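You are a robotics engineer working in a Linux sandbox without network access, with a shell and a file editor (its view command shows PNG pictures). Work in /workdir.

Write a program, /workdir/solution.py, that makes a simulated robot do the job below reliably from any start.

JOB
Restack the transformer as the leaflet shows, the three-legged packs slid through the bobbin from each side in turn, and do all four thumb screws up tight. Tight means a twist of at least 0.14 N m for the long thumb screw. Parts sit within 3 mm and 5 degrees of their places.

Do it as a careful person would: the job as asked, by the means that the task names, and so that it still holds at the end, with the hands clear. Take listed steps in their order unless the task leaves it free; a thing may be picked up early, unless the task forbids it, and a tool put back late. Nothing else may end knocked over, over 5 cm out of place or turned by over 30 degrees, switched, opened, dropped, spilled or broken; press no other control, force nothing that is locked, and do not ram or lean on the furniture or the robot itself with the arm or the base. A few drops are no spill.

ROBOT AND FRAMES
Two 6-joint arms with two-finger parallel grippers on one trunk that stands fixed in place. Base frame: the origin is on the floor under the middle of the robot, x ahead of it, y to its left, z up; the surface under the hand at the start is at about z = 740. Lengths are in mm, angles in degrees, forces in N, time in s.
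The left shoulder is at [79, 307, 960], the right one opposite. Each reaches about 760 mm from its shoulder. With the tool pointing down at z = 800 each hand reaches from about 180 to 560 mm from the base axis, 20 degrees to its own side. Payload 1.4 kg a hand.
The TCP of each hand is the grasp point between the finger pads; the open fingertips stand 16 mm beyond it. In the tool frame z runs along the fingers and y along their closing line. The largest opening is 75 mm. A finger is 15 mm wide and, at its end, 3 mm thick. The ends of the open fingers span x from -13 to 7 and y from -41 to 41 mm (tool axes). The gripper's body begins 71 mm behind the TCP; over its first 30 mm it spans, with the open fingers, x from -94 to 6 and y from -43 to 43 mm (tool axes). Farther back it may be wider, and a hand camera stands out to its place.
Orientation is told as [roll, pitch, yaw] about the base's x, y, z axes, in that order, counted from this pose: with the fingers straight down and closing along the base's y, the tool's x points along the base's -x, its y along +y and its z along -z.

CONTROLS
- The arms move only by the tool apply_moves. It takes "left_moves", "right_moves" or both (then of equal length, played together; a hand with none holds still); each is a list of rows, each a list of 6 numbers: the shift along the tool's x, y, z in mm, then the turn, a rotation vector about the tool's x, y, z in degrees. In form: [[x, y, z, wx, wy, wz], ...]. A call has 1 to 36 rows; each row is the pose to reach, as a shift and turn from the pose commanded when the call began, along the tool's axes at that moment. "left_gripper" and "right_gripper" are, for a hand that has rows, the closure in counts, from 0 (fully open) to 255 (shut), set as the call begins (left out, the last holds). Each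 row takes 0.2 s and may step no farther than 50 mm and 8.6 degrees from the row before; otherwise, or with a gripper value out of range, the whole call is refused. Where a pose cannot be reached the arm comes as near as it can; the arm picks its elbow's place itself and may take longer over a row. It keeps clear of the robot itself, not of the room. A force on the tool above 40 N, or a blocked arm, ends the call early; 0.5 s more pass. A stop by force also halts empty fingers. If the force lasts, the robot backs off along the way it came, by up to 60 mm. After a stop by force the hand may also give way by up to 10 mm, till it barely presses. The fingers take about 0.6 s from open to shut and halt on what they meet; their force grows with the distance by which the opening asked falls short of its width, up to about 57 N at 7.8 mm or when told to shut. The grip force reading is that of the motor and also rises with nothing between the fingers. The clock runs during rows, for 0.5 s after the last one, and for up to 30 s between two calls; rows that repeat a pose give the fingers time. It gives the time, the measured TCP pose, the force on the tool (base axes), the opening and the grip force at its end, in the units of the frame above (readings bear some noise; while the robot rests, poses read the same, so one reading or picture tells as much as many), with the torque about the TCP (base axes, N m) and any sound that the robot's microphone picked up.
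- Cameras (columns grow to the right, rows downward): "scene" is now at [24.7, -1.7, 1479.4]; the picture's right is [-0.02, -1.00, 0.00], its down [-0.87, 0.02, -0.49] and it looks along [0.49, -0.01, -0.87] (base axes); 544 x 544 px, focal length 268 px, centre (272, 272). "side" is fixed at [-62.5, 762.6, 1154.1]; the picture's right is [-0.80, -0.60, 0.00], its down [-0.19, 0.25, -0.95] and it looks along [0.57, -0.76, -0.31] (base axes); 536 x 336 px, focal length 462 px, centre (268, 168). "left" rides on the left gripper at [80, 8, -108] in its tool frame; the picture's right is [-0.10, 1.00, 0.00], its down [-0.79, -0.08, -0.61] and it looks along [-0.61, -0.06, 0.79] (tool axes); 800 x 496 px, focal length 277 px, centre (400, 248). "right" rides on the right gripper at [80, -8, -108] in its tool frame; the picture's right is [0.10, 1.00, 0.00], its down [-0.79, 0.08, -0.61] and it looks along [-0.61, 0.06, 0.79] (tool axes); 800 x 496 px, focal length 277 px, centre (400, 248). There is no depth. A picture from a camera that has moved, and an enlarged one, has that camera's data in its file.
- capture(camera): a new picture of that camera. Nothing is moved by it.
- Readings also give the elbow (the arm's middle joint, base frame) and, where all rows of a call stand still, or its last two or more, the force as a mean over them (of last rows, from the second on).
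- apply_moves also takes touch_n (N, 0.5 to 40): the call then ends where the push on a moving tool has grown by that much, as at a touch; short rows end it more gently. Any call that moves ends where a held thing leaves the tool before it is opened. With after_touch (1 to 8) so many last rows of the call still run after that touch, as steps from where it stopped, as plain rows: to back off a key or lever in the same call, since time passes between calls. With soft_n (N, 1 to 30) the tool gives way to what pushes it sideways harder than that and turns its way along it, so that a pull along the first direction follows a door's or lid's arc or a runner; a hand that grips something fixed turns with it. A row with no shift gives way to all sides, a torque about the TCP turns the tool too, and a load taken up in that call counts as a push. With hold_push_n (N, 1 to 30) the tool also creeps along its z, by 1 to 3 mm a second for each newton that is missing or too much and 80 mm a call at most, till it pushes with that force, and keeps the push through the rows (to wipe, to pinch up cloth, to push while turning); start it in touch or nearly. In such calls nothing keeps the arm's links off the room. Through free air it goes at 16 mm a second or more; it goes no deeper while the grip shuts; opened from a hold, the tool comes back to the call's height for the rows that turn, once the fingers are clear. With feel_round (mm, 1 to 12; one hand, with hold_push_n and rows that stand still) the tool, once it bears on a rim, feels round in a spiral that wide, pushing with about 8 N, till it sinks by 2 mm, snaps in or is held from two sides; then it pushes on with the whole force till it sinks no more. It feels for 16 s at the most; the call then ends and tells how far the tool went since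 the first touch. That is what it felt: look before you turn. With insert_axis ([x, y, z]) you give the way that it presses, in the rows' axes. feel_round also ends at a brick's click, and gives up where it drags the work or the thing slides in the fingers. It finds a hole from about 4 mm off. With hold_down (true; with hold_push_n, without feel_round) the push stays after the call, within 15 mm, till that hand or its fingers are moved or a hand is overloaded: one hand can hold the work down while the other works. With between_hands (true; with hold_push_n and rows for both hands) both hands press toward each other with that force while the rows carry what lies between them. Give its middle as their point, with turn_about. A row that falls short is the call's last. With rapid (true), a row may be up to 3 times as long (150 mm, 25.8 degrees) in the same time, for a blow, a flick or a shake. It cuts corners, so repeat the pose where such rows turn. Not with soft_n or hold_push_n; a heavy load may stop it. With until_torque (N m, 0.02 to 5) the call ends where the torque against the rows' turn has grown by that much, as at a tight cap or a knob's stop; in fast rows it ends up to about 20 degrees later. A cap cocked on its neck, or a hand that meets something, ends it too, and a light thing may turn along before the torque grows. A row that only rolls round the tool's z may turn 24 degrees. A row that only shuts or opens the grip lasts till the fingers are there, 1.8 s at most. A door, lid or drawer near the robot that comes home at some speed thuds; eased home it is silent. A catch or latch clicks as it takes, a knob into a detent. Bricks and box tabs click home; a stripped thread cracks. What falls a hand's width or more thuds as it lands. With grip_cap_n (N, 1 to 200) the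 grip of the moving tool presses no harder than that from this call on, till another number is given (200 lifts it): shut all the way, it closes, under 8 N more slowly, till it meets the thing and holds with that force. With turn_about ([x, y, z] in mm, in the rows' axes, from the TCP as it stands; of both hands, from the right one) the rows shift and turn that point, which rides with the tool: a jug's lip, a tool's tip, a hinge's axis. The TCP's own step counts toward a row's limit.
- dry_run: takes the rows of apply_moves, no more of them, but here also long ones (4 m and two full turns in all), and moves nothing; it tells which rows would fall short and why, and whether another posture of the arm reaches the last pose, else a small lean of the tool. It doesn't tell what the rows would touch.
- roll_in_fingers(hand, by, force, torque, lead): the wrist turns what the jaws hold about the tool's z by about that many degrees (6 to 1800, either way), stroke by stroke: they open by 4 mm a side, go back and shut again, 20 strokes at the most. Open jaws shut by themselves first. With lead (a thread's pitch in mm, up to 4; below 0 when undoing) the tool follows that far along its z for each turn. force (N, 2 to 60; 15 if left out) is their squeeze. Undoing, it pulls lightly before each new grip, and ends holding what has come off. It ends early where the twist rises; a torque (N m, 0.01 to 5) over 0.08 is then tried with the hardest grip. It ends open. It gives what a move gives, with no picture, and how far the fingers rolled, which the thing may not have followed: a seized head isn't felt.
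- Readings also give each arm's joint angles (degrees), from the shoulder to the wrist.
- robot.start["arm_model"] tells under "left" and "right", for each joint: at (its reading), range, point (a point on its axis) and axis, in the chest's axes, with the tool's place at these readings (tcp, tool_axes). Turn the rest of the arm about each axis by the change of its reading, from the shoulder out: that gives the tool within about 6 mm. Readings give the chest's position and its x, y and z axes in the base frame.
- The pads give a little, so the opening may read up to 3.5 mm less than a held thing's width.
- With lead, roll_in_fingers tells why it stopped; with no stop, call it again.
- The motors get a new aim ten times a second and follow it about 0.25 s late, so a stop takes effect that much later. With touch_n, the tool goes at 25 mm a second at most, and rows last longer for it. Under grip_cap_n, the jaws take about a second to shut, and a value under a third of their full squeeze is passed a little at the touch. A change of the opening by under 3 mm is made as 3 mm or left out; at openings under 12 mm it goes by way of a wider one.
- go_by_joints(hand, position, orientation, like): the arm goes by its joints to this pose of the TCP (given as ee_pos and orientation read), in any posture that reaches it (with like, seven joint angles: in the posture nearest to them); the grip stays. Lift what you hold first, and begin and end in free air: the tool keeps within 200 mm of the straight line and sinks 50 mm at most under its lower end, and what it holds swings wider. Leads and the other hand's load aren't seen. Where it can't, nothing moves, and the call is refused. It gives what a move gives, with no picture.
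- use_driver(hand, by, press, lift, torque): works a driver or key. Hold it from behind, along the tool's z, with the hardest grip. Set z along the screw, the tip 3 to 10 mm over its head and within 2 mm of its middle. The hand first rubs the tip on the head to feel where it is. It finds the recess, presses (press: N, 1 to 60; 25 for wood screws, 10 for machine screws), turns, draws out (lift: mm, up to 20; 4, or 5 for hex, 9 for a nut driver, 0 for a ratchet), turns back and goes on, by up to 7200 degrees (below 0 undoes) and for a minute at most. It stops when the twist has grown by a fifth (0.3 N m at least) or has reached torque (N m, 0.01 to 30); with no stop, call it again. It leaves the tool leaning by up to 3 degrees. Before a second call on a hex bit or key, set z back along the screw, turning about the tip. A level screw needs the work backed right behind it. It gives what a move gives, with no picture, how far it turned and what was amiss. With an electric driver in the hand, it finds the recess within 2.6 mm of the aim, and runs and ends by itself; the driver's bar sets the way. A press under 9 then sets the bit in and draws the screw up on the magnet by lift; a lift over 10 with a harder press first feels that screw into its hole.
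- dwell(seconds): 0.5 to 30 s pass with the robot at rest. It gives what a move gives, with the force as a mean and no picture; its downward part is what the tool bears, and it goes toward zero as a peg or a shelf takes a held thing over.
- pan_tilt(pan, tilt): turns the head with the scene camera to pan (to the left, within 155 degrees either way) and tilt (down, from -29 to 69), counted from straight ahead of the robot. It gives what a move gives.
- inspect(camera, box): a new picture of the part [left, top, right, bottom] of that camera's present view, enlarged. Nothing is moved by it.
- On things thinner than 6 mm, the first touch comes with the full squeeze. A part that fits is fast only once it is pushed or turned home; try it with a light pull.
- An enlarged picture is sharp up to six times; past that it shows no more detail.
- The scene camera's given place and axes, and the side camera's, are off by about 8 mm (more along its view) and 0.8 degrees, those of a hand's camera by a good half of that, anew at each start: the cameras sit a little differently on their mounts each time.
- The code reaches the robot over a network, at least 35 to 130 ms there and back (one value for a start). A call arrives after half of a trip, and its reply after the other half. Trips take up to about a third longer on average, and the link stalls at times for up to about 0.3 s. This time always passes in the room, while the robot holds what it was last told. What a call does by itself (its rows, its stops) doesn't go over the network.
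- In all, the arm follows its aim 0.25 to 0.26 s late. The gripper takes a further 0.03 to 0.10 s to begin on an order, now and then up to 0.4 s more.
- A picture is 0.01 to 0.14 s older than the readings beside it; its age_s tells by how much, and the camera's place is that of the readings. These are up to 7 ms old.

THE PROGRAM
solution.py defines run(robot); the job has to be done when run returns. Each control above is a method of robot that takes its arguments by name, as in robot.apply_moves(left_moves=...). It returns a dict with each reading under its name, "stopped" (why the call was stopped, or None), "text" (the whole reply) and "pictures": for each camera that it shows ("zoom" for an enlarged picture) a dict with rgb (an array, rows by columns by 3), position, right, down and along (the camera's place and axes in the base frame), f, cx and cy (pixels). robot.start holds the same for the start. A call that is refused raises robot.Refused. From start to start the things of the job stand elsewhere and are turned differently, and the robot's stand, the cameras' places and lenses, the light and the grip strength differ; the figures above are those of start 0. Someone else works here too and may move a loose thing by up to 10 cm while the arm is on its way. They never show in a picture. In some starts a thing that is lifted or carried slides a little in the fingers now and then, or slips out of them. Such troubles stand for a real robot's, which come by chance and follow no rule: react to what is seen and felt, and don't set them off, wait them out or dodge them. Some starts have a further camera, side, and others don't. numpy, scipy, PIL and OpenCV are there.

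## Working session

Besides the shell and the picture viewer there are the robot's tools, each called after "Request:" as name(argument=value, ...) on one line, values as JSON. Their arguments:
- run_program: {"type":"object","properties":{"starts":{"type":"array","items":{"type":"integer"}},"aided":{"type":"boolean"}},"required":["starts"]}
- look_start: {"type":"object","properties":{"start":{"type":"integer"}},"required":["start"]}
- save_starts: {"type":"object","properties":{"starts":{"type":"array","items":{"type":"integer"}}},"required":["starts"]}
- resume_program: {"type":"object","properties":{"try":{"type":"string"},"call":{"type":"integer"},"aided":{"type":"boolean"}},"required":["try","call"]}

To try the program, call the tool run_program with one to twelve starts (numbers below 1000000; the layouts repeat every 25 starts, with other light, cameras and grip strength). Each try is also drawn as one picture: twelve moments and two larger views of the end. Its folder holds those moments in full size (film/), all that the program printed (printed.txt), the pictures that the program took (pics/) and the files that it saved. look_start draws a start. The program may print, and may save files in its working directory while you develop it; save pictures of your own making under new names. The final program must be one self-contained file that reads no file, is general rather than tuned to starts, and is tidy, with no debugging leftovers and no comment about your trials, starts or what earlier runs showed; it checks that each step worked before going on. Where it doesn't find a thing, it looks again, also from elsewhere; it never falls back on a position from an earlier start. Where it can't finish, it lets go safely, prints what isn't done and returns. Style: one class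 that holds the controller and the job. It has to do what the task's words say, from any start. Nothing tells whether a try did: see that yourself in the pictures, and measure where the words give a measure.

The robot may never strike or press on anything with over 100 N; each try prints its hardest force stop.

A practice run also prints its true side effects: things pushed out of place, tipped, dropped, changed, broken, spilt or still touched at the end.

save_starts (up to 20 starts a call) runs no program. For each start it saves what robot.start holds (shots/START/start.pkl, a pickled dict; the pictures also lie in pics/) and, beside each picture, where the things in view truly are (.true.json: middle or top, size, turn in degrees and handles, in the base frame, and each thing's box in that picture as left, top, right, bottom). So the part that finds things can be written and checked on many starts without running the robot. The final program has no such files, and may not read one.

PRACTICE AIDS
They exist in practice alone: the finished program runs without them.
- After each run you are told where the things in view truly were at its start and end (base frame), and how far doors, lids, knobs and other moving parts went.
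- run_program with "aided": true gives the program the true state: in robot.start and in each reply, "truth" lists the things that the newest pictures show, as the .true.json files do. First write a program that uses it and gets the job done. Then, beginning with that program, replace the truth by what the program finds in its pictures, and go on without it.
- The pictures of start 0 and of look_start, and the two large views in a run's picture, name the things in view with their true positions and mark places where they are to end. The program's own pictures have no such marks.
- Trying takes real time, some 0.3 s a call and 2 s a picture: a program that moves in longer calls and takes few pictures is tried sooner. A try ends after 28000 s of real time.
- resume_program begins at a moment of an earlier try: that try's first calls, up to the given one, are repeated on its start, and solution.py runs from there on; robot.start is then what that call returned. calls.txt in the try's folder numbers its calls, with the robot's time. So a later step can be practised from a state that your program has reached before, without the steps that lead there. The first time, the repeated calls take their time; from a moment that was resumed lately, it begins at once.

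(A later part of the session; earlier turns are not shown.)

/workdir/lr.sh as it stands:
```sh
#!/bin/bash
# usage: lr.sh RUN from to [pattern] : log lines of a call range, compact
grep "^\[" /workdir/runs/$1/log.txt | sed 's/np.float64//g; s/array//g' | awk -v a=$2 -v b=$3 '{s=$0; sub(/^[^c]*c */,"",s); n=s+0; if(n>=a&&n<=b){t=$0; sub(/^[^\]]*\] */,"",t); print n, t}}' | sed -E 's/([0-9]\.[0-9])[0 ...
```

Request:
resume_program(try="031_start11", call=45, aided=true)

```text
start 11: the program ran to its end; ended at 191 s after 105 calls; force stops 0; side effects: tf screw3 is still touched; picture: runs/032_start11/film.png
truly, at the start (base frame, mm): wound bobbin middle [561.0, -42.0, 779.0], turned 127.0 degrees; straight core pack middle [365.0, 235.0, 763.0], turned -90.0 degrees; three-legged core pack middle [365.0, -185.0, 763.0], turned -90.0 degrees; straight core pack middle [365.0, -275.0, 763.0], turned -90.0 degrees; three-legged core pack middle [365.0, 145.0, 763.0], turned 90.0 degrees; straight core pack middle [470.0, 235.0, 763.0], turned -90.0 degrees; three-legged core pack middle [470.0, -185.0, 763.0], turned -90.0 degrees; straight core pack middle [470.0, -275.0, 763.0], turned -90.0 degrees; three-legged core pack middle [470.0, 145.0, 763.0], turned 90.0 degrees; clamp bracket middle [565.0, -382.0, 759.0], turned 75.0 degrees; clamp bracket middle [481.0, 369.0, 759.0], turned -22.0 degrees; long thumb screw middle [297.0, -326.0, 754.0], turned 92.0 degrees; long thumb screw middle [534.0, -234.0, 758.0], turned -86.0 degrees; long thumb screw middle [623.0, -150.0, 746.0], turned 22.0 degrees; long thumb screw middle [439.0, -328.0, 758.0], turned 27.0 degrees; transformer foot middle [460.0, -20.0, 763.0], turned -90.0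 degrees
truly, at the end (base frame, mm): wound bobbin middle [561.0, -42.0, 779.0], turned 127.0 degrees; straight core pack middle [365.0, 235.0, 763.0], turned -90.0 degrees; three-legged core pack middle [365.0, -185.0, 763.0], turned -90.0 degrees; straight core pack middle [365.0, -275.0, 763.0], turned -90.0 degrees; three-legged core pack middle [365.0, 146.0, 763.0], turned 90.0 degrees; straight core pack middle [470.0, 235.0, 763.0], turned -90.0 degrees; three-legged core pack middle [470.0, -185.0, 763.0], turned -90.0 degrees; straight core pack middle [470.0, -275.0, 763.0], turned -90.0 degrees; three-legged core pack middle [470.0, 146.0, 763.0], turned 90.0 degrees; clamp bracket middle [565.0, -382.0, 759.0], turned 75.0 degrees; clamp bracket middle [481.0, 369.0, 759.0], turned -22.0 degrees; long thumb screw middle [297.0, -326.0, 754.0], turned 85.0 degrees; long thumb screw middle [534.0, -234.0, 758.0], turned -83.0 degrees; long thumb screw middle [623.0, -150.0, 746.0], turned 22.0 degrees; long thumb screw middle [433.0, -33.0, 817.0], turned -137.0 degrees; transformer foot middle [460.0, -20.0, 763.0], turned -90.0 degrees
```

```bash
cd /workdir && wc -l src/*.py && ls && cat exp/light.py && W=220 ./lr.sh 032_start11 0 999 "cap|hard|moved|AIM|down|up|grip |Error" | head -60; tail -5 runs/032_start11/printed.txt
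```

```text
   105 src/devtail.py
   512 src/job.py
   181 src/job0.py
   489 src/job2.py
   333 src/job3.py
   132 src/kin.py
   296 src/parts.py
   408 src/vis.py
  2456 total
__pycache__
build.sh
dev.py
exp
lg.sh
lr.sh
mont.py
off.py
pics
runs
shots
solution.py
src
start0
sub.py
t1.py
t10.py
t11.py
t12.py
t13.py
t14.py
t15.py
t16.py
t17.py
t18.py
t19.py
t2.py
t20.py
t21.py
t22.py
t23.py
t24.py
t25.py
t26.py
t27.py
t28.py
t29.py
t3.py
t30.py
t31.py
t32.py
t33.py
t34.py
t35.py
t36.py
t37.py
t38.py
t39.py
t4.py
t40.py
t41.py
t42.py
t43.py
t44.py
t5.py
t6.py
t7.py
t8.py
t9.py
tl.py
tmp
tr.py
def main(job):
    step = step_of(SCREW, pose(None, (-HOLE_X, -HOLE_Y, RELEASE_Z)), (0, 0, 21))
    thing, move_, plan = job.choose(step)
    log('STEP', move_ is step, plan['hand'])
    plan = job.pick(thing, move_, plan)
    goal, hand = plan['goal'], plan['hand']
    job.travel(hand, lifted(goal, 20) @ inv(thing["grip"]), 12)
    job.post_watcher(OTHER[hand], goal[:3, 3])
    job.sight_load(8)
    def note(tag):
        log(tag, job.opening(hand), job.reply[hand + '_grip_force'], 'tip by readings', move(job.pose_of(thing), (0, 0, -60)))
        job.sight_load(8)
    low = lifted(goal, -11.5)
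    job.bring(lifted(low, 10), job.side_step((1, 0, 0)), 1.5)
    note('hard')
    for cap in (4, 2, 1):
        job.carry(lifted(low, 6), step=1.5, grip_cap_n=cap)
        note('cap %d' % cap)
        job.bring(lifted(low, 10), job.side_step((1, 0, 0)), 1.5, 2)
        note('moved')
    job.jaws(hand, 0, 3, grip_cap_n=2)
    note('cap 2 again')
    for dx, dy in ((1.2, 0), (0, -1.2), (-1.2, 0), (0, 8)):
        aim = shifted(low, (dx, dy, 0))
        job.steer(aim, job.side_step((1, 0, 0)), (0.6, 0.6, 1.5), 3)
        log('AIM', dx, dy)
        start = job.pose_of(thing)
        for d in (5, 9):
            job.carry(lifted(start, -d), step=1.5)
            note('down %d' % d)
        job.carry(lifted(start, 3), step=2)
        note('up')
BUDGET, TROUBLES = 700, 3
54 grip 0.6 117 [1.1 -0.0 -2.6 -0.0 -2.4 0.2 ]
58 grip [-1.1 -1.7 1.4 -0.1 2.5 0.3]
60 hard 16.2 57.9 tip by readings [-28.5 -21.0 14.4]
62 grip [-2.0 0.8 0.1 -0.1 0.0 0.2]
63 cap 4 17.1 7.5 tip by readings [-27.0 -23.0 10.2]
65 grip [-0.4 0.9 -0.0 0.2 -0.8 -0.6]
66 moved 17.1 8.1 tip by readings [-26.8 -22.0 15.7]
68 grip [0.2 0.0 0.5 -0.1 0.8 0.2]
69 cap 2 17.1 6.3 tip by readings [-28.0 -22.9 10.0]
71 grip [-0.4 -0.6 -0.0 -0.0 -0.4 0.2]
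73 moved 17.1 6.1 tip by readings [-27.7 -22.7 12.3]
75 grip [0.2 0.2 -0.2 -0.0 0.1 0.0]
76 cap 1 17.1 6.0 tip by readings [-29.8 -21.3 9.2]
78 grip [-0.4 -0.5 0.0 0.1 -0.0 -0.3]
79 moved 17.1 5.5 tip by readings [-28.3 -22.1 13.4]
81 grip [1.0 1.2 0.3 -0. 0.4 0.0]
82 cap 2 again 17.1 6.1 tip by readings [-28.7 -22.0 13.0]
84 grip [0.1 -0.0 0.0 -0.1 -0.2 0.4]
87 grip [-0.7 -1.0 -0.6 0.0 -0.1 -0.1]
90 grip [-0.0 0.4 0.3 0.1 0.0 -0.4]
90 AIM 1.2 0
91 down 5 17.1 5.9 tip by readings [-27.3 -22.6 -1.0]
93 grip [0.1 -0.1 0.2 -0.2 -0.1 0.5]
94 down 9 17.1 5.4 tip by readings [-26.7 -20.8 -2.2]
96 grip [-0.3 -0.4 -1.0 -0.2 0.4 0.4]
97 up 17.1 5.3 tip by readings [-22.7 -21.6 10.2]
99 grip [1.2 1.2 0.3 0.2 -0.6 -0.4]
102 grip [-0.9 -1.5 -0.1 -0.2 0.1 0.6]
106 grip [-0.0 -0.0 0.0 -0.0 -0.1 0.1]
106 AIM 0 -1.2
107 down 5 17.4 5.1 tip by readings [-26.5 -23.2 -0.8]
109 grip [0.3 1.2 0.9 -0.0 0.0 0.0]
110 down 9 17.4 4.5 tip by readings [-27.7 -20.7 -1.8]
112 grip [-0.2 -1.0 -0.0 -0.1 0.8 0.2]
113 up 17.1 3.8 tip by readings [-24.3 -22.6 8.9]
115 grip [1.3 1.5 1.2 0.4 -0.7 -1.0]
118 grip [-0.5 -1.3 -0.0 -0.1 0.0 0.2]
124 grip [0.3 -0.1 -0.3 0.0 0.7 -0.1]
127 grip [-0.0 0.1 0.3 -0.0 -0.7 0.2]
127 AIM -1.2 0
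128 down 5 17.4 4.5 tip by readings [-27.2 -21.2 -0. ]
130 grip [1.3 -0.1 0.6 -0.0 0.7 0.0]
131 down 9 17.1 4.1 tip by readings [-28.3 -19.4 -1.6]
133 grip [-0.0 -1.5 -0.7 0.1 1. -0.3]
134 up 17.1 3.9 tip by readings [-27.3 -21.5 8.2]
136 grip [1.3 1.2 1.3 0.0 0.1 -0.2]
141 grip [-0.6 0.1 0.0 0.0 0.6 -0.1]
141 AIM 0 8
142 down 5 17.1 3.6 tip by readings [-28.2 -14.4 0.1]
144 grip [-0.4 0.8 0.0 0.3 0.3 -0.9]
145 down 9 17.1 4.1 tip by readings [-26.6 -11.7 0.4]
147 grip [0.1 -0.2 -0.3 -0.2 1.0 0.8]
148 up 17.1 3.5 tip by readings [-25.5 -13.0 11.4]
150 grip [1.0 1.0 0.2 0.1 1.0 -0.4]
```

```bash
cd /workdir && cat src/kin.py src/vis.py
```

```text
from functools import lru_cache

import numpy as np
import cv2
from scipy.spatial import ConvexHull
from scipy.spatial.transform import Rotation as Rot

DOWN = np.diag([-1.0, 1.0, -1.0])
SIDE, OTHER = {"left": 1.0, "right": -1.0}, {"left": "right", "right": "left"}
TABLE_HEIGHT = 740.0
LIMITS = np.array([[-140, 140], [-88, 118], [14, 175], [-88, 88], [2, 178], [-118, 118]], float)


def turn(axis, degrees):
    """Rotation matrix about "x", "y", "z" or a vector."""
    v = np.eye(3)["xyz".index(axis)] if isinstance(axis, str) else unit(axis)
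    return cv2.Rodrigues(v * np.radians(degrees))[0]


def unit(v):
    v = np.asarray(v, float)
    return v / np.linalg.norm(v)


def bearing(v):
    return np.degrees(np.arctan2(v[1], v[0]))


def pose(R=None, p=(0, 0, 0)):
    T = np.eye(4)
    if R is not None:
        T[:3, :3] = R
    T[:3, 3] = p
    return T


def inv(T):
    return pose(T[:3, :3].T, -T[:3, :3].T @ T[:3, 3])


def rotvec(R):
    return Rot.from_matrix(R[..., :3, :3]).as_rotvec(degrees=True)


def from_rotvec(w):
    return cv2.Rodrigues(np.radians(np.asarray(w, float)))[0]


def joint_turns(axis, degrees):
    c, s = np.cos(np.radians(degrees)), np.sin(np.radians(degrees))
    i, j = (axis + 1) % 3, (axis + 2) % 3
    R = np.zeros(np.shape(degrees) + (3, 3))
    R[..., axis, axis], R[..., i, i], R[..., j, j], R[..., j, i], R[..., i, j] = 1, c, c, s, -s
    return R


def forward(hand, q, links=False):
    """Tool poses for joint angles (both arms counted as the right one is), or the joints' places."""
    q = np.moveaxis(np.asarray(q, float), -1, 0)
    R = joint_turns(2, q[0])
    shoulder = np.array([60.0, 300.0 * SIDE[hand], 960.0]) + R @ [20, 0, 0]
    elbow = shoulder + R @ joint_turns(1, q[1]) @ [0, 0, 264]
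    forearm = elbow + R @ joint_turns(1, q[1] + q[2] - 90) @ [245, 0, 60]
    R = R @ joint_turns(1, q[1] + q[2] + q[3] - 180)
    wrist = forearm + R @ [0, 0, -74]
    if links:
        return np.array([shoulder, elbow, forearm, wrist])
    R = R @ joint_turns(0, 90 - q[4]) @ joint_turns(2, -q[5]) @ DOWN
    T = np.zeros(R.shape[:-2] + (4, 4))
    T[..., :3, :3], T[..., :3, 3], T[..., 3, 3] = R, wrist + R @ [44, 0, 166.3], 1
    return T


def inverse(hand, T):
    """Joint angles for tool poses; beyond reach the elbow angle falls under its limit."""
    R = T[..., :3, :3]
    w = T[..., :3, 3] - R @ [44, 0, 166.3] - [60, 300 * SIDE[hand], 960]
    q0 = np.degrees(np.arctan2(w[..., 1], w[..., 0]))
    M = joint_turns(2, -q0) @ R @ DOWN
    side = np.arcsin(np.clip(M[..., 1, 2], -1, 1))
    pitch = np.arctan2(M[..., 0, 2], M[..., 2, 2])
    roll = np.arctan2(-M[..., 1, 0], M[..., 1, 1])
    r, z = np.hypot(w[..., 0], w[..., 1]) + 74 * np.sin(pitch) - 20, w[..., 2] + 74 * np.cos(pitch)
    fore = np.hypot(245, 60)
    c = (r * r + z * z - 264 ** 2 - fore ** 2) / (2 * 264 * fore)
    bend = np.arccos(np.clip(c, -1, 1))
    q1 = np.degrees(np.arctan2(r, z) - np.arctan2(fore * np.sin(bend), 264 + fore * np.cos(bend)))
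    q2 = np.degrees(bend + np.arctan2(60, 245)) - 100 * np.maximum(c - 1, 0)
    return np.stack([q0, q1, q2, np.degrees(pitch) + 180 - q1 - q2, 90 + np.degrees(side), np.degrees(roll)], -1)


def reserve(q):
    """Degrees left to the nearest joint limit; a nearly straight elbow counts as near."""
    return np.minimum(np.minimum(q - LIMITS[:, 0], LIMITS[:, 1] - q).min(-1), (q[..., 2] - 24) / 2)


def strain(q):
    return 4 * np.exp(-reserve(q) / 8)


def read_pose(reply, hand):
    R = Rot.from_euler("xyz", reply[hand + "_orientation"], degrees=True).as_matrix() @ DOWN
    return pose(R, reply[hand + "_ee_pos"])


def closure(hand, opening):
    return {hand + "_gripper": int(round(np.clip(255 * (1 - opening / 75), 0, 255)))}


def tool(yaw, pitch=0.0, roll=0.0, p=(0, 0, 0)):
    """A tool pose; a pitch under zero leans the wrist toward the hand camera's side."""
    return pose(turn("z", yaw) @ turn("y", pitch) @ turn("x", roll) @ DOWN, p)


def shifted(T, d):
    T = np.array(T)
    T[..., :3, 3] += d
    return T


def lifted(T, dz):
    return shifted(T, [0, 0, dz])


def between(A, B, share):
    return pose(from_rotvec(share * rotvec(B[:3, :3] @ A[:3, :3].T)) @ A[:3, :3], A[:3, 3] + share * (B[:3, 3] - A[:3, 3]))


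ERROR_SPREAD = np.r_[12, 12, 3, 0.1, 0.1, 0.7, np.tile(np.r_[0.8, 1.2, 1.2, 2.5, 2.5, 2.5, 4, 4, 6, 0.6, 0.6, 0.6, 0.6, 0.6, 0.6, 0.6], 2)]
JOINT_PLAY = np.array([0.1, 0.05, 0.05, 0.1, 0.12, 0.25])
BACKLASH, LAG = 0.17, np.array([0.25, 0.27, 0.15, 0.44, 0.55, 0.53])
SLACK_LIMIT = np.array([0.5, 0.8, 1.4, 1.4, 1.2, 1.2])


# ---------------------------------------------------------------- shapes
FACES = 16


def move(T, points):
    return np.asarray(points, float) @ T[:3, :3].T + T[:3, 3]


def rect(x0, x1, y0, y1):
    return [(x0, y0), (x1, y0), (x1, y1), (x0, y1)]


def circle(x, y, r, n=12):
    a = np.arange(n) * 2 * np.pi / n
    return np.c_[x + r * np.cos(a), y + r * np.sin(a)]


def solid(points, grow=-0.2):
    """Convex body round the points, as its corners and a fixed number of planes."""
    planes = np.unique(np.round(ConvexHull(points).equations, 5), axis=0)
    planes[:, 3] -= grow
    return np.asarray(points, float), np.resize(planes, (FACES, 4))


def block(outline, z0, z1, grow=-0.2):
    return solid([(x, y, z) for x, y in outline for z in (z0, z1)], grow)


def moved_solids(T, solids):
    return [(move(T, corners), planes @ inv(T)) for corners, planes in solids]


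def line(a, b, n1, n2, weight=1.0, gap=2.0):
    """Samples along an edge: point, direction, the two faces' normals, weight (under zero if it shows only as an outline)."""
    a, b = np.array(a, float), np.array(b, float)
    n = max(int(np.linalg.norm(b - a) / gap), 1)
    points = a + (b - a) * ((np.arange(n) + 0.5) / n)[:, None]
    return np.c_[points, np.tile(np.r_[unit(b - a), n1, n2, weight], (n, 1))]


def prism(outline, z0, z1, top=1.0, bottom=0.5, upright=0.5, gap=2.0):
    """Edge samples of an upright prism; a clockwise outline makes a hole."""
    P = np.array(outline, float)
    normals = [np.r_[unit([b[1] - a[1], a[0] - b[0]]), 0] for a, b in zip(P, np.roll(P, -1, 0))]
    rows = []
    for i, (a, b) in enumerate(zip(P, np.roll(P, -1, 0))):
        rows += [line([*a, z1], [*b, z1], normals[i], (0, 0, 1), top, gap),
                 line([*a, z0], [*b, z0], normals[i], (0, 0, -1), bottom, gap),
                 line([*a, z0], [*a, z1], normals[i], normals[i - 1], upright, gap)]
    rows = np.vstack(rows)
    return rows[rows[:, 12] != 0]


def ring(x, y, z, r, up=1.0, weight=1.0, n=12):
    """Edge samples of a bore's mouth in a level face."""
    P = circle(0, 0, 1, n)
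    face = np.tile([0, 0, up], (n, 1))
    return np.c_[P * r + [x, y], np.full(n, z), -P[:, 1], P[:, 0], np.zeros(n), face, face, np.full(n, weight)]


def moved_edges(T, E):
    R = T[:3, :3].T
    return np.c_[move(T, E[:, :3]), E[:, 3:6] @ R, E[:, 6:9] @ R, E[:, 9:12] @ R, E[:, 12]]


def rim(z, r, slants, weight, n):
    """Edge samples round the z axis, between two faces that slant by these degrees from facing outward to facing up."""
    E = ring(0, 0, z, r, 1, weight, n)
    for k, a in zip((6, 9), np.radians(slants)):
        E[:, k:k + 3] = np.c_[E[:, :2] / r * np.cos(a), np.full(n, np.sin(a))]
    return E


def shape(edges, solids, rounds=(), **traits):
    """A model: edges and upright cones (base, both radii, height, weight) to be seen, solids and points that take up room."""
    points = np.vstack([corners for corners, _ in solids] + [E[:, :3] for E in edges])
    points = points[np.unique(np.round(points / 2.5), axis=0, return_index=True)[1]]
    return {"edges": np.vstack(edges), "solids": list(solids), "rounds": list(rounds), "points": points, **traits}


def bulk(items):
    """Models at their poses, merged for clearance tests."""
    solids = [s for model, T in items for s in moved_solids(T, model["solids"])]
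    return {"points": np.vstack([move(T, model["points"]) for model, T in items]), "planes": np.array([s[1] for s in solids]),
            "low": np.array([s[0].min(0) for s in solids]), "high": np.array([s[0].max(0) for s in solids])}


def gap(points, body, far):
    """A lower bound of the distance from the points to the body's solids, far at the most."""
    near = ((points[:, None] > body["low"] - far) & (points[:, None] < body["high"] + far)).all(2)
    if not near.any():
        return far
    points, planes = points[near.any(1)], body["planes"][near.any(0)].reshape(-1, 4)
    return min(far, float((points @ planes[:, :3].T + planes[:, 3]).reshape(len(points), -1, FACES).max(2).min()))


def clearance(body, T, world, far=15.0):
    points = move(inv(T), world["points"])
    points = points[((points > body["low"].min(0) - far) & (points < body["high"].max(0) + far)).all(1)]
    return min(gap(points, body, far), gap(move(T, body["points"]), world, far))


def in_line(solids, eye, centre, radius):
    """The solids that may stand between the eye and a ball."""
    kept = []
    for item in solids:
        middle = item[0].mean(0)
        share = np.clip((middle - eye) @ (centre - eye) / ((centre - eye) @ (centre - eye)), 0, 1)
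        if np.linalg.norm(eye + share * (centre - eye) - middle) < np.linalg.norm(item[0] - middle, axis=1).max() + radius * share:
            kept.append(item)
    return kept


def hidden(points, eye, solids):
    """Which points lie behind one of the solids, seen from the eye."""
    if not len(solids) or not len(points):
        return np.zeros(len(points), bool)
    planes = np.concatenate([s[1] for s in solids])
    a = (points @ planes[:, :3].T + planes[:, 3]).reshape(len(points), -1, FACES)
    b = (planes[:, :3] @ eye + planes[:, 3]).reshape(1, -1, FACES) - a
    t = -a / np.where(np.abs(b) < 1e-9, 1e-9, b)
    enter = np.where(b < 0, t, 0).max(2)
    leave = np.where(b >= 0, t, 1).min(2)
    return (enter < leave).any(1)


def seen_edges(model, T, view):
    """The model's edge samples that the view should show, in the model's frame."""
    eye = move(inv(T), view["T"][:3, 3])
    E = [model["edges"]]
    for base, r0, r1, height, weight in model["rounds"]:
        sight = eye - base
        tangent = (r0 + (r1 - r0) * sight[2] / height) / max(np.hypot(sight[0], sight[1]), 1)
        for sign in (1, -1) if abs(tangent) < 0.95 else ():
            out = turn("z", bearing(sight) + sign * np.degrees(np.arccos(tangent)))[:, 0]
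            E.append(line(base + r0 * out, base + r1 * out + [0, 0, height], unit(sight), out, weight, min(1.2, height / 6)))
    E = np.vstack(E)
    ray = eye - E[:, :3]
    ray /= np.linalg.norm(ray, axis=1)[:, None]
    facing = np.c_[(ray * E[:, 6:9]).sum(1), (ray * E[:, 9:12]).sum(1)]
    E = E[(facing.max(1) > 0.08) & ((E[:, 12] > 0) | (facing.min(1) < 0))]
    E[:, 12] = np.abs(E[:, 12])
    uv, depth = project(view, move(T, E[:, :3]))
    h, w = view["rgb"].shape[:2]
    E = E[(depth > 20) & (uv[:, 0] > 3) & (uv[:, 0] < w - 4) & (uv[:, 1] > 3) & (uv[:, 1] < h - 4)]
    E = E[~hidden(E[:, :3], eye, model["solids"])]
    return E[~hidden(move(T, E[:, :3]), view["T"][:3, 3], view["cover"])]


# ---------------------------------------------------------------- pictures
def camera_pose(picture):
    U, _, V = np.linalg.svd(np.array([picture["right"], picture["down"], picture["along"]], float).T)
    return pose(U @ V, picture["position"])


def make_view(picture, T, cover=()):
    """A picture with its camera's pose and the solids that stand in its way."""
    rgb = np.ascontiguousarray(picture["rgb"][:, :, :3])
    return {"rgb": rgb, "f": picture["f"], "c": np.array([picture["cx"], picture["cy"]]) - 0.5, "T": T, "cover": list(cover),
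            "cast": np.median(tints(rgb[::8, ::8]).reshape(-1, 3), axis=0), "cache": {}}


def tints(rgb):
    """Redness, blueness and brightness, as logarithms."""
    L = np.log(rgb.astype(np.float32) + 2)
    return np.stack([L[..., 0] - L[..., 1], L[..., 2] - L[..., 1], L[..., 1]], -1)


def crop(view, centre, radius, cover=()):
    """The part of the view round a ball, with more solids that may stand in its way."""
    uv, depth = project(view, centre)
    half, size = radius * view["f"] / max(depth, 40), view["rgb"].shape[1::-1]
    low = np.clip(uv - half, 0, np.subtract(size, 16)).astype(int)
    high = np.clip(uv + half, low + 16, size).astype(int)
    part = dict(view, rgb=view["rgb"][low[1]:high[1], low[0]:high[0]], c=view["c"] - low, cache={})
    part["cover"] = in_line(view["cover"] + list(cover), view["T"][:3, 3], centre, radius)
    return part


def project(view, points):
    P = move(inv(view["T"]), points)
    return view["c"] + view["f"] * P[..., :2] / np.maximum(P[..., 2:], 1e-3), P[..., 2]


def ray_of(view, uv):
    uv = np.asarray(uv, float)
    return np.concatenate([(uv - view["c"]) / view["f"], np.ones_like(uv[..., :1])], -1) @ view["T"][:3, :3].T


def on_level(view, uv, z):
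    ray, eye = ray_of(view, uv), view["T"][:3, 3]
    return eye + ray * (z - eye[2]) / ray[..., 2:]


def slopes(image, blur):
    """Colour gradients, relative to the brightness round about."""
    image = cv2.GaussianBlur(image.astype(np.float32), (0, 0), blur)
    level = cv2.GaussianBlur(image.mean(2), (0, 0), 4 * blur)[:, :, None] + 25
    return [cv2.Sobel(image, cv2.CV_32F, dx, 1 - dx) * (blur / 8) / level for dx in (1, 0)]


def sample(image, uv):
    uv = uv.astype(np.float32)
    return cv2.remap(image, uv[..., 0], uv[..., 1], cv2.INTER_LINEAR, borderMode=cv2.BORDER_REPLICATE)


def strength(g):
    return g / (g + 0.04)


def edge_geometry(view, T, E):
    P = move(T, E[:, :3])
    uv, depth = project(view, P)
    along = project(view, P + 0.1 * E[:, 3:6] @ T[:3, :3].T)[0] - uv
    along /= np.linalg.norm(along, axis=1)[:, None] + 1e-9
    return P, uv, np.c_[-along[:, 1], along[:, 0]], depth


def edge_offsets(view, uv, normal, reach):
    """For each sample, how far along its normal the picture's edge lies (px), and how strong it is."""
    if "slopes" not in view["cache"]:
        view["cache"]["slopes"] = slopes(view["rgb"], 1.0)
    gx, gy = view["cache"]["slopes"]
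    steps = np.arange(-int(reach) - 2, int(reach) + 3)
    at = uv[:, None] + steps[None, :, None] * normal[:, None]
    along = (normal[:, ::-1] * [1, -1])[:, None]
    across = sum(sample(gx, at + k * along) * normal[:, 0, None, None] + sample(gy, at + k * along) * normal[:, 1, None, None]
                 for k in (-1.5, 0, 1.5)) / 3
    g = np.linalg.norm(across, axis=2)
    peak = (g[:, 1:-1] >= g[:, :-2]) & (g[:, 1:-1] > g[:, 2:])
    merit = peak * strength(g[:, 1:-1]) * np.exp(-0.5 * (steps[1:-1] / (0.7 * reach + 0.5)) ** 2)
    k, i = merit.argmax(1) + 1, np.arange(len(uv))
    a, b, c = g[i, k - 1], g[i, k], g[i, k + 1]
    offset = steps[k] + np.clip(0.5 * (a - c) / np.minimum(a - 2 * b + c, -1e-6), -0.5, 0.5)
    return offset, np.where(peak.any(1), np.clip((b - 0.006) / (b + 0.02), 0, 1), 0)


def twist(T, T0):
    """Shift (mm) and turn (degrees) from T0 to T, in the outer axes."""
    return np.r_[T[:3, 3] - T0[:3, 3], rotvec(T[:3, :3] @ T0[:3, :3].T)]


def twisted(T, d):
    return pose(from_rotvec(d[3:]) @ T[:3, :3], T[:3, 3] + d[:3])


def refine(model, T, views, spread, prior=None, reaches=(1.6, 1.0, 0.6, 0.4, 0.3)):
    """Fits the model's pose to the pictures' edges; spread is the prior's 6 deviations or its information matrix.
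    The faces may all seem a little farther out or in, so that a small part's size says less about its distance."""
    prior = T if prior is None else prior
    spread = np.asarray(spread, float)
    known = np.diag(np.r_[np.zeros(6), model.get("swell", 1e-3) ** -2])
    known[:6, :6] = spread if spread.ndim == 2 else np.diag(1 / spread ** 2)
    info, match, count = known, 0.0, 0
    for step, reach in enumerate(reaches):
        if step in (0, 2):
            visible = [seen_edges(model, T, view) for view in views]
        rows = []
        for view, E in zip(views, visible):
            if not len(E):
                continue
            P, uv, normal, depth = edge_geometry(view, T, E)
            scale = view["f"] / depth
            span = max(reach * np.median(scale), 1.5)
            offset, firm = edge_offsets(view, uv, normal, span)
            lateral = np.c_[normal, -((uv - view["c"]) * normal).sum(1) / view["f"]] @ view["T"][:3, :3].T
            swell = np.clip((lateral @ T[:3, :3] * (E[:, 6:9] + E[:, 9:12])).sum(1), -1, 1)
            J = np.c_[lateral, np.radians(np.cross(P - T[:3, 3], lateral)), swell]
            rows.append(np.c_[J, offset / scale, firm, E[:, 12], np.maximum(0.4 * reach, 0.6 / scale)])
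        if not rows:
            break
        rows = np.vstack(rows)
        J, (miss, firm, weight, soft), d = rows[:, :7], rows[:, 7:].T, np.zeros(7)
        for _ in range(4):
            near = 1 / (1 + ((miss - J @ d) / soft) ** 2) ** 2
            w = near * firm * weight / (2.5 * soft) ** 2
            info = known + J.T @ (J * w[:, None])
            d = np.linalg.solve(info, J.T @ (w * miss) - known[:, :6] @ twist(T, prior))
        T = twisted(T, d[:6])
        match, count = float((np.sqrt(near) * firm * weight).sum() / weight.sum()), len(rows)
    return {"T": T, "match": match, "count": count, "info": info[:6, :6]}


def evidence(fit):
    """How many more of a fit's samples lie on edges than would by chance."""
    return (fit["match"] - 0.25) * fit["count"]


def trusted(fit):
    """Whether a fit of the work is more than chance; the more samples it has, the smaller a share of them need match."""
    return fit["match"] > 0.25 + 0.17 * min(1.0, np.sqrt(200 / max(fit["count"], 1)))


def polish(model, fit, views, spread, prior):
    """Tries the fit's neighbours too, since a highlight or a shadow beside an edge can hold it."""
    axes = views[0]["T"][:3, :3].T * [[1.3], [1.3], [3.0]]
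    for shift in np.vstack([axes, -axes]):
        fit = max(fit, refine(model, shifted(fit["T"], shift), views, spread, prior, (1.0, 0.6, 0.4, 0.3)), key=evidence)
    return fit


def coarse_maps(view, scale):
    """The picture shrunk, as edge strengths in eight directions."""
    key = ("coarse", scale)
    if key not in view["cache"]:
        small = cv2.resize(view["rgb"], None, fx=scale, fy=scale, interpolation=cv2.INTER_AREA)
        gx, gy = slopes(small, 0.7)
        maps = []
        for a in np.arange(8) * np.pi / 8:
            across = np.linalg.norm(gx * np.float32(np.cos(a)) + gy * np.float32(np.sin(a)), axis=2)
            along = np.linalg.norm(gy * np.float32(np.cos(a)) - gx * np.float32(np.sin(a)), axis=2)
            maps.append(cv2.GaussianBlur(strength(np.maximum(across - 0.8 * along, 0)), (0, 0), 0.7))
        view["cache"][key] = maps
    return view["cache"][key]


def shifted_sum(maps, which, uv, weight, radius):
    """Weighted sum of map values at the points, for every shift within the radius."""
    h, w = maps[0].shape
    total = np.zeros((2 * radius + 1, 2 * radius + 1), np.float32)
    for k, (u, v), gain in zip(which, np.round(uv).astype(int).tolist(), weight.tolist()):
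        u0, u1, v0, v1 = max(u - radius, 0), min(u + radius + 1, w), max(v - radius, 0), min(v + radius + 1, h)
        if u1 > u0 and v1 > v0:
            total[v0 - v + radius:v1 - v + radius, u0 - u + radius:u1 - u + radius] += gain * maps[k][v0:v1, u0:u1]
    return total


def outline_mask(view, solids, scale=1.0):
    h, w = view["rgb"].shape[:2]
    mask = np.zeros((int(round(h * scale)), int(round(w * scale))), np.uint8)
    for corners, _ in solids:
        uv, depth = project(view, corners)
        if depth.min() > 5:
            cv2.fillConvexPoly(mask, cv2.convexHull(np.round(((uv + 0.5) * scale - 0.5) * 8).astype(np.int32)), 1, shift=3)
    return mask


def scale_for(view, point, grain):
    """The shrinking that leaves about grain mm a pixel at the point, and the pixels a mm that remain."""
    per_mm = view["f"] / max(project(view, point)[1], 40)
    scale = float(min(1.0, 2 ** (np.round(2 * np.log2(1 / (grain * per_mm))) / 2)))
    return scale, per_mm * scale


def colour_map(view, colour, scale):
    """How much each pixel looks like the colour, from 0 to 1, compared with the wood."""
    if (colour, scale) not in view["cache"]:
        small = cv2.GaussianBlur(cv2.resize(view["rgb"], None, fx=scale, fy=scale, interpolation=cv2.INTER_AREA), (0, 0), 0.8)
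        red, blue, light = np.moveaxis(tints(small) - view["cast"], -1, 0)
        plain = np.clip((0.17 - red + blue) / 0.1, 0, 1)
        grey, dark = (blue - red - 0.08) / 0.16, (-light - 0.45) / 0.45
        maps = {"blue": (blue - red - 0.5) / 0.25, "brass": (-blue - 0.12) / 0.15 * np.clip((0.28 - red) / 0.1, 0, 1),
                "coil": (red - blue - 0.35) / 0.2, "steel": np.maximum(grey, dark * plain) * (blue - red < 0.75)}
        view["cache"][colour, scale] = np.clip(maps[colour], 0, 1).astype(np.float32)
    return view["cache"][colour, scale]


def colour_score(model, T, view, scale, radius):
    """How well the model's colour fills its outline and ends there, for every shift within the radius."""
    corners, free = move(T, model["painted"]), 1 - outline_mask(view, view["cover"], scale)
    inside = outline_mask(view, [(c, None) for c in corners], scale)
    border = cv2.dilate(inside, np.ones((9, 9), np.uint8)) - cv2.dilate(inside, np.ones((3, 3), np.uint8))
    score = 0
    for mask, gain in ((inside * free, 1.0), (border * free, -0.6)):
        uv = np.argwhere(mask)[:, ::-1]
        uv = uv[::len(uv) // 60 + 1]
        score = score + shifted_sum([colour_map(view, model["colour"], scale)], [0] * len(uv), uv, np.full(len(uv), gain / (len(uv) + 3)), radius)
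    return score


def search(model, guesses, view, radius, level=False, grain=0.6, keep=3):
    """Slides each guessed pose over the picture, by up to radius mm; gives the best poses."""
    scale, per_mm = scale_for(view, guesses[0][:3, 3], grain)
    maps, r = coarse_maps(view, scale), int(radius * per_mm) + 1
    grid = np.arange(-r, r + 1) / r
    cost = 0.04 * (grid[:, None] ** 2 + grid[None, :] ** 2)
    found = []
    for T in guesses:
        E = seen_edges(model, T, view)
        if len(E) < 12:
            continue
        E = E[::len(E) // 200 + 1]
        _, uv, normal, _ = edge_geometry(view, T, E)
        which = np.round(np.arctan2(normal[:, 1], normal[:, 0]) * 8 / np.pi).astype(int) % 8
        score = shifted_sum(maps, which, (uv + 0.5) * scale - 0.5, E[:, 12] / (E[:, 12].sum() + 10), r) - cost
        if level and "colour" in model:
            score = score + 0.3 * colour_score(model, T, view, scale, r)
        for _ in range(2):
            v, u = np.unravel_index(score.argmax(), score.shape)
            centre, depth = project(view, T[:3, 3])
            at = centre + np.array([u - r, v - r]) / scale
            p = on_level(view, at, T[2, 3]) if level else view["T"][:3, 3] + ray_of(view, at) * depth
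            found.append((float(score[v, u]), pose(T[:3, :3], p)))
            score[max(v - 3, 0):v + 4, max(u - 3, 0):u + 4] = -1
    return [T for _, T in sorted(found, key=lambda item: -item[0])[:keep]]


def blobs(view, colour, size, point, known=()):
    """Pixels where patches of the colour, about size mm across, are densest, the densest first."""
    scale, per_mm = scale_for(view, point, 1.5)
    image = colour_map(view, colour, scale) * (1 - outline_mask(view, view["cover"] + list(known), scale))
    sigma = 0.3 * size * per_mm
    image = cv2.GaussianBlur(image, (0, 0), sigma) - 0.7 * cv2.GaussianBlur(image, (0, 0), 2.5 * sigma)
    peaks = np.argwhere((image >= cv2.dilate(image, np.ones((int(2 * sigma) | 1,) * 2, np.uint8))) & (image > 0.08))
    peaks = peaks[np.argsort(-image[tuple(peaks.T)])]
    return (peaks[:, ::-1] + 0.5) / scale - 0.5
```

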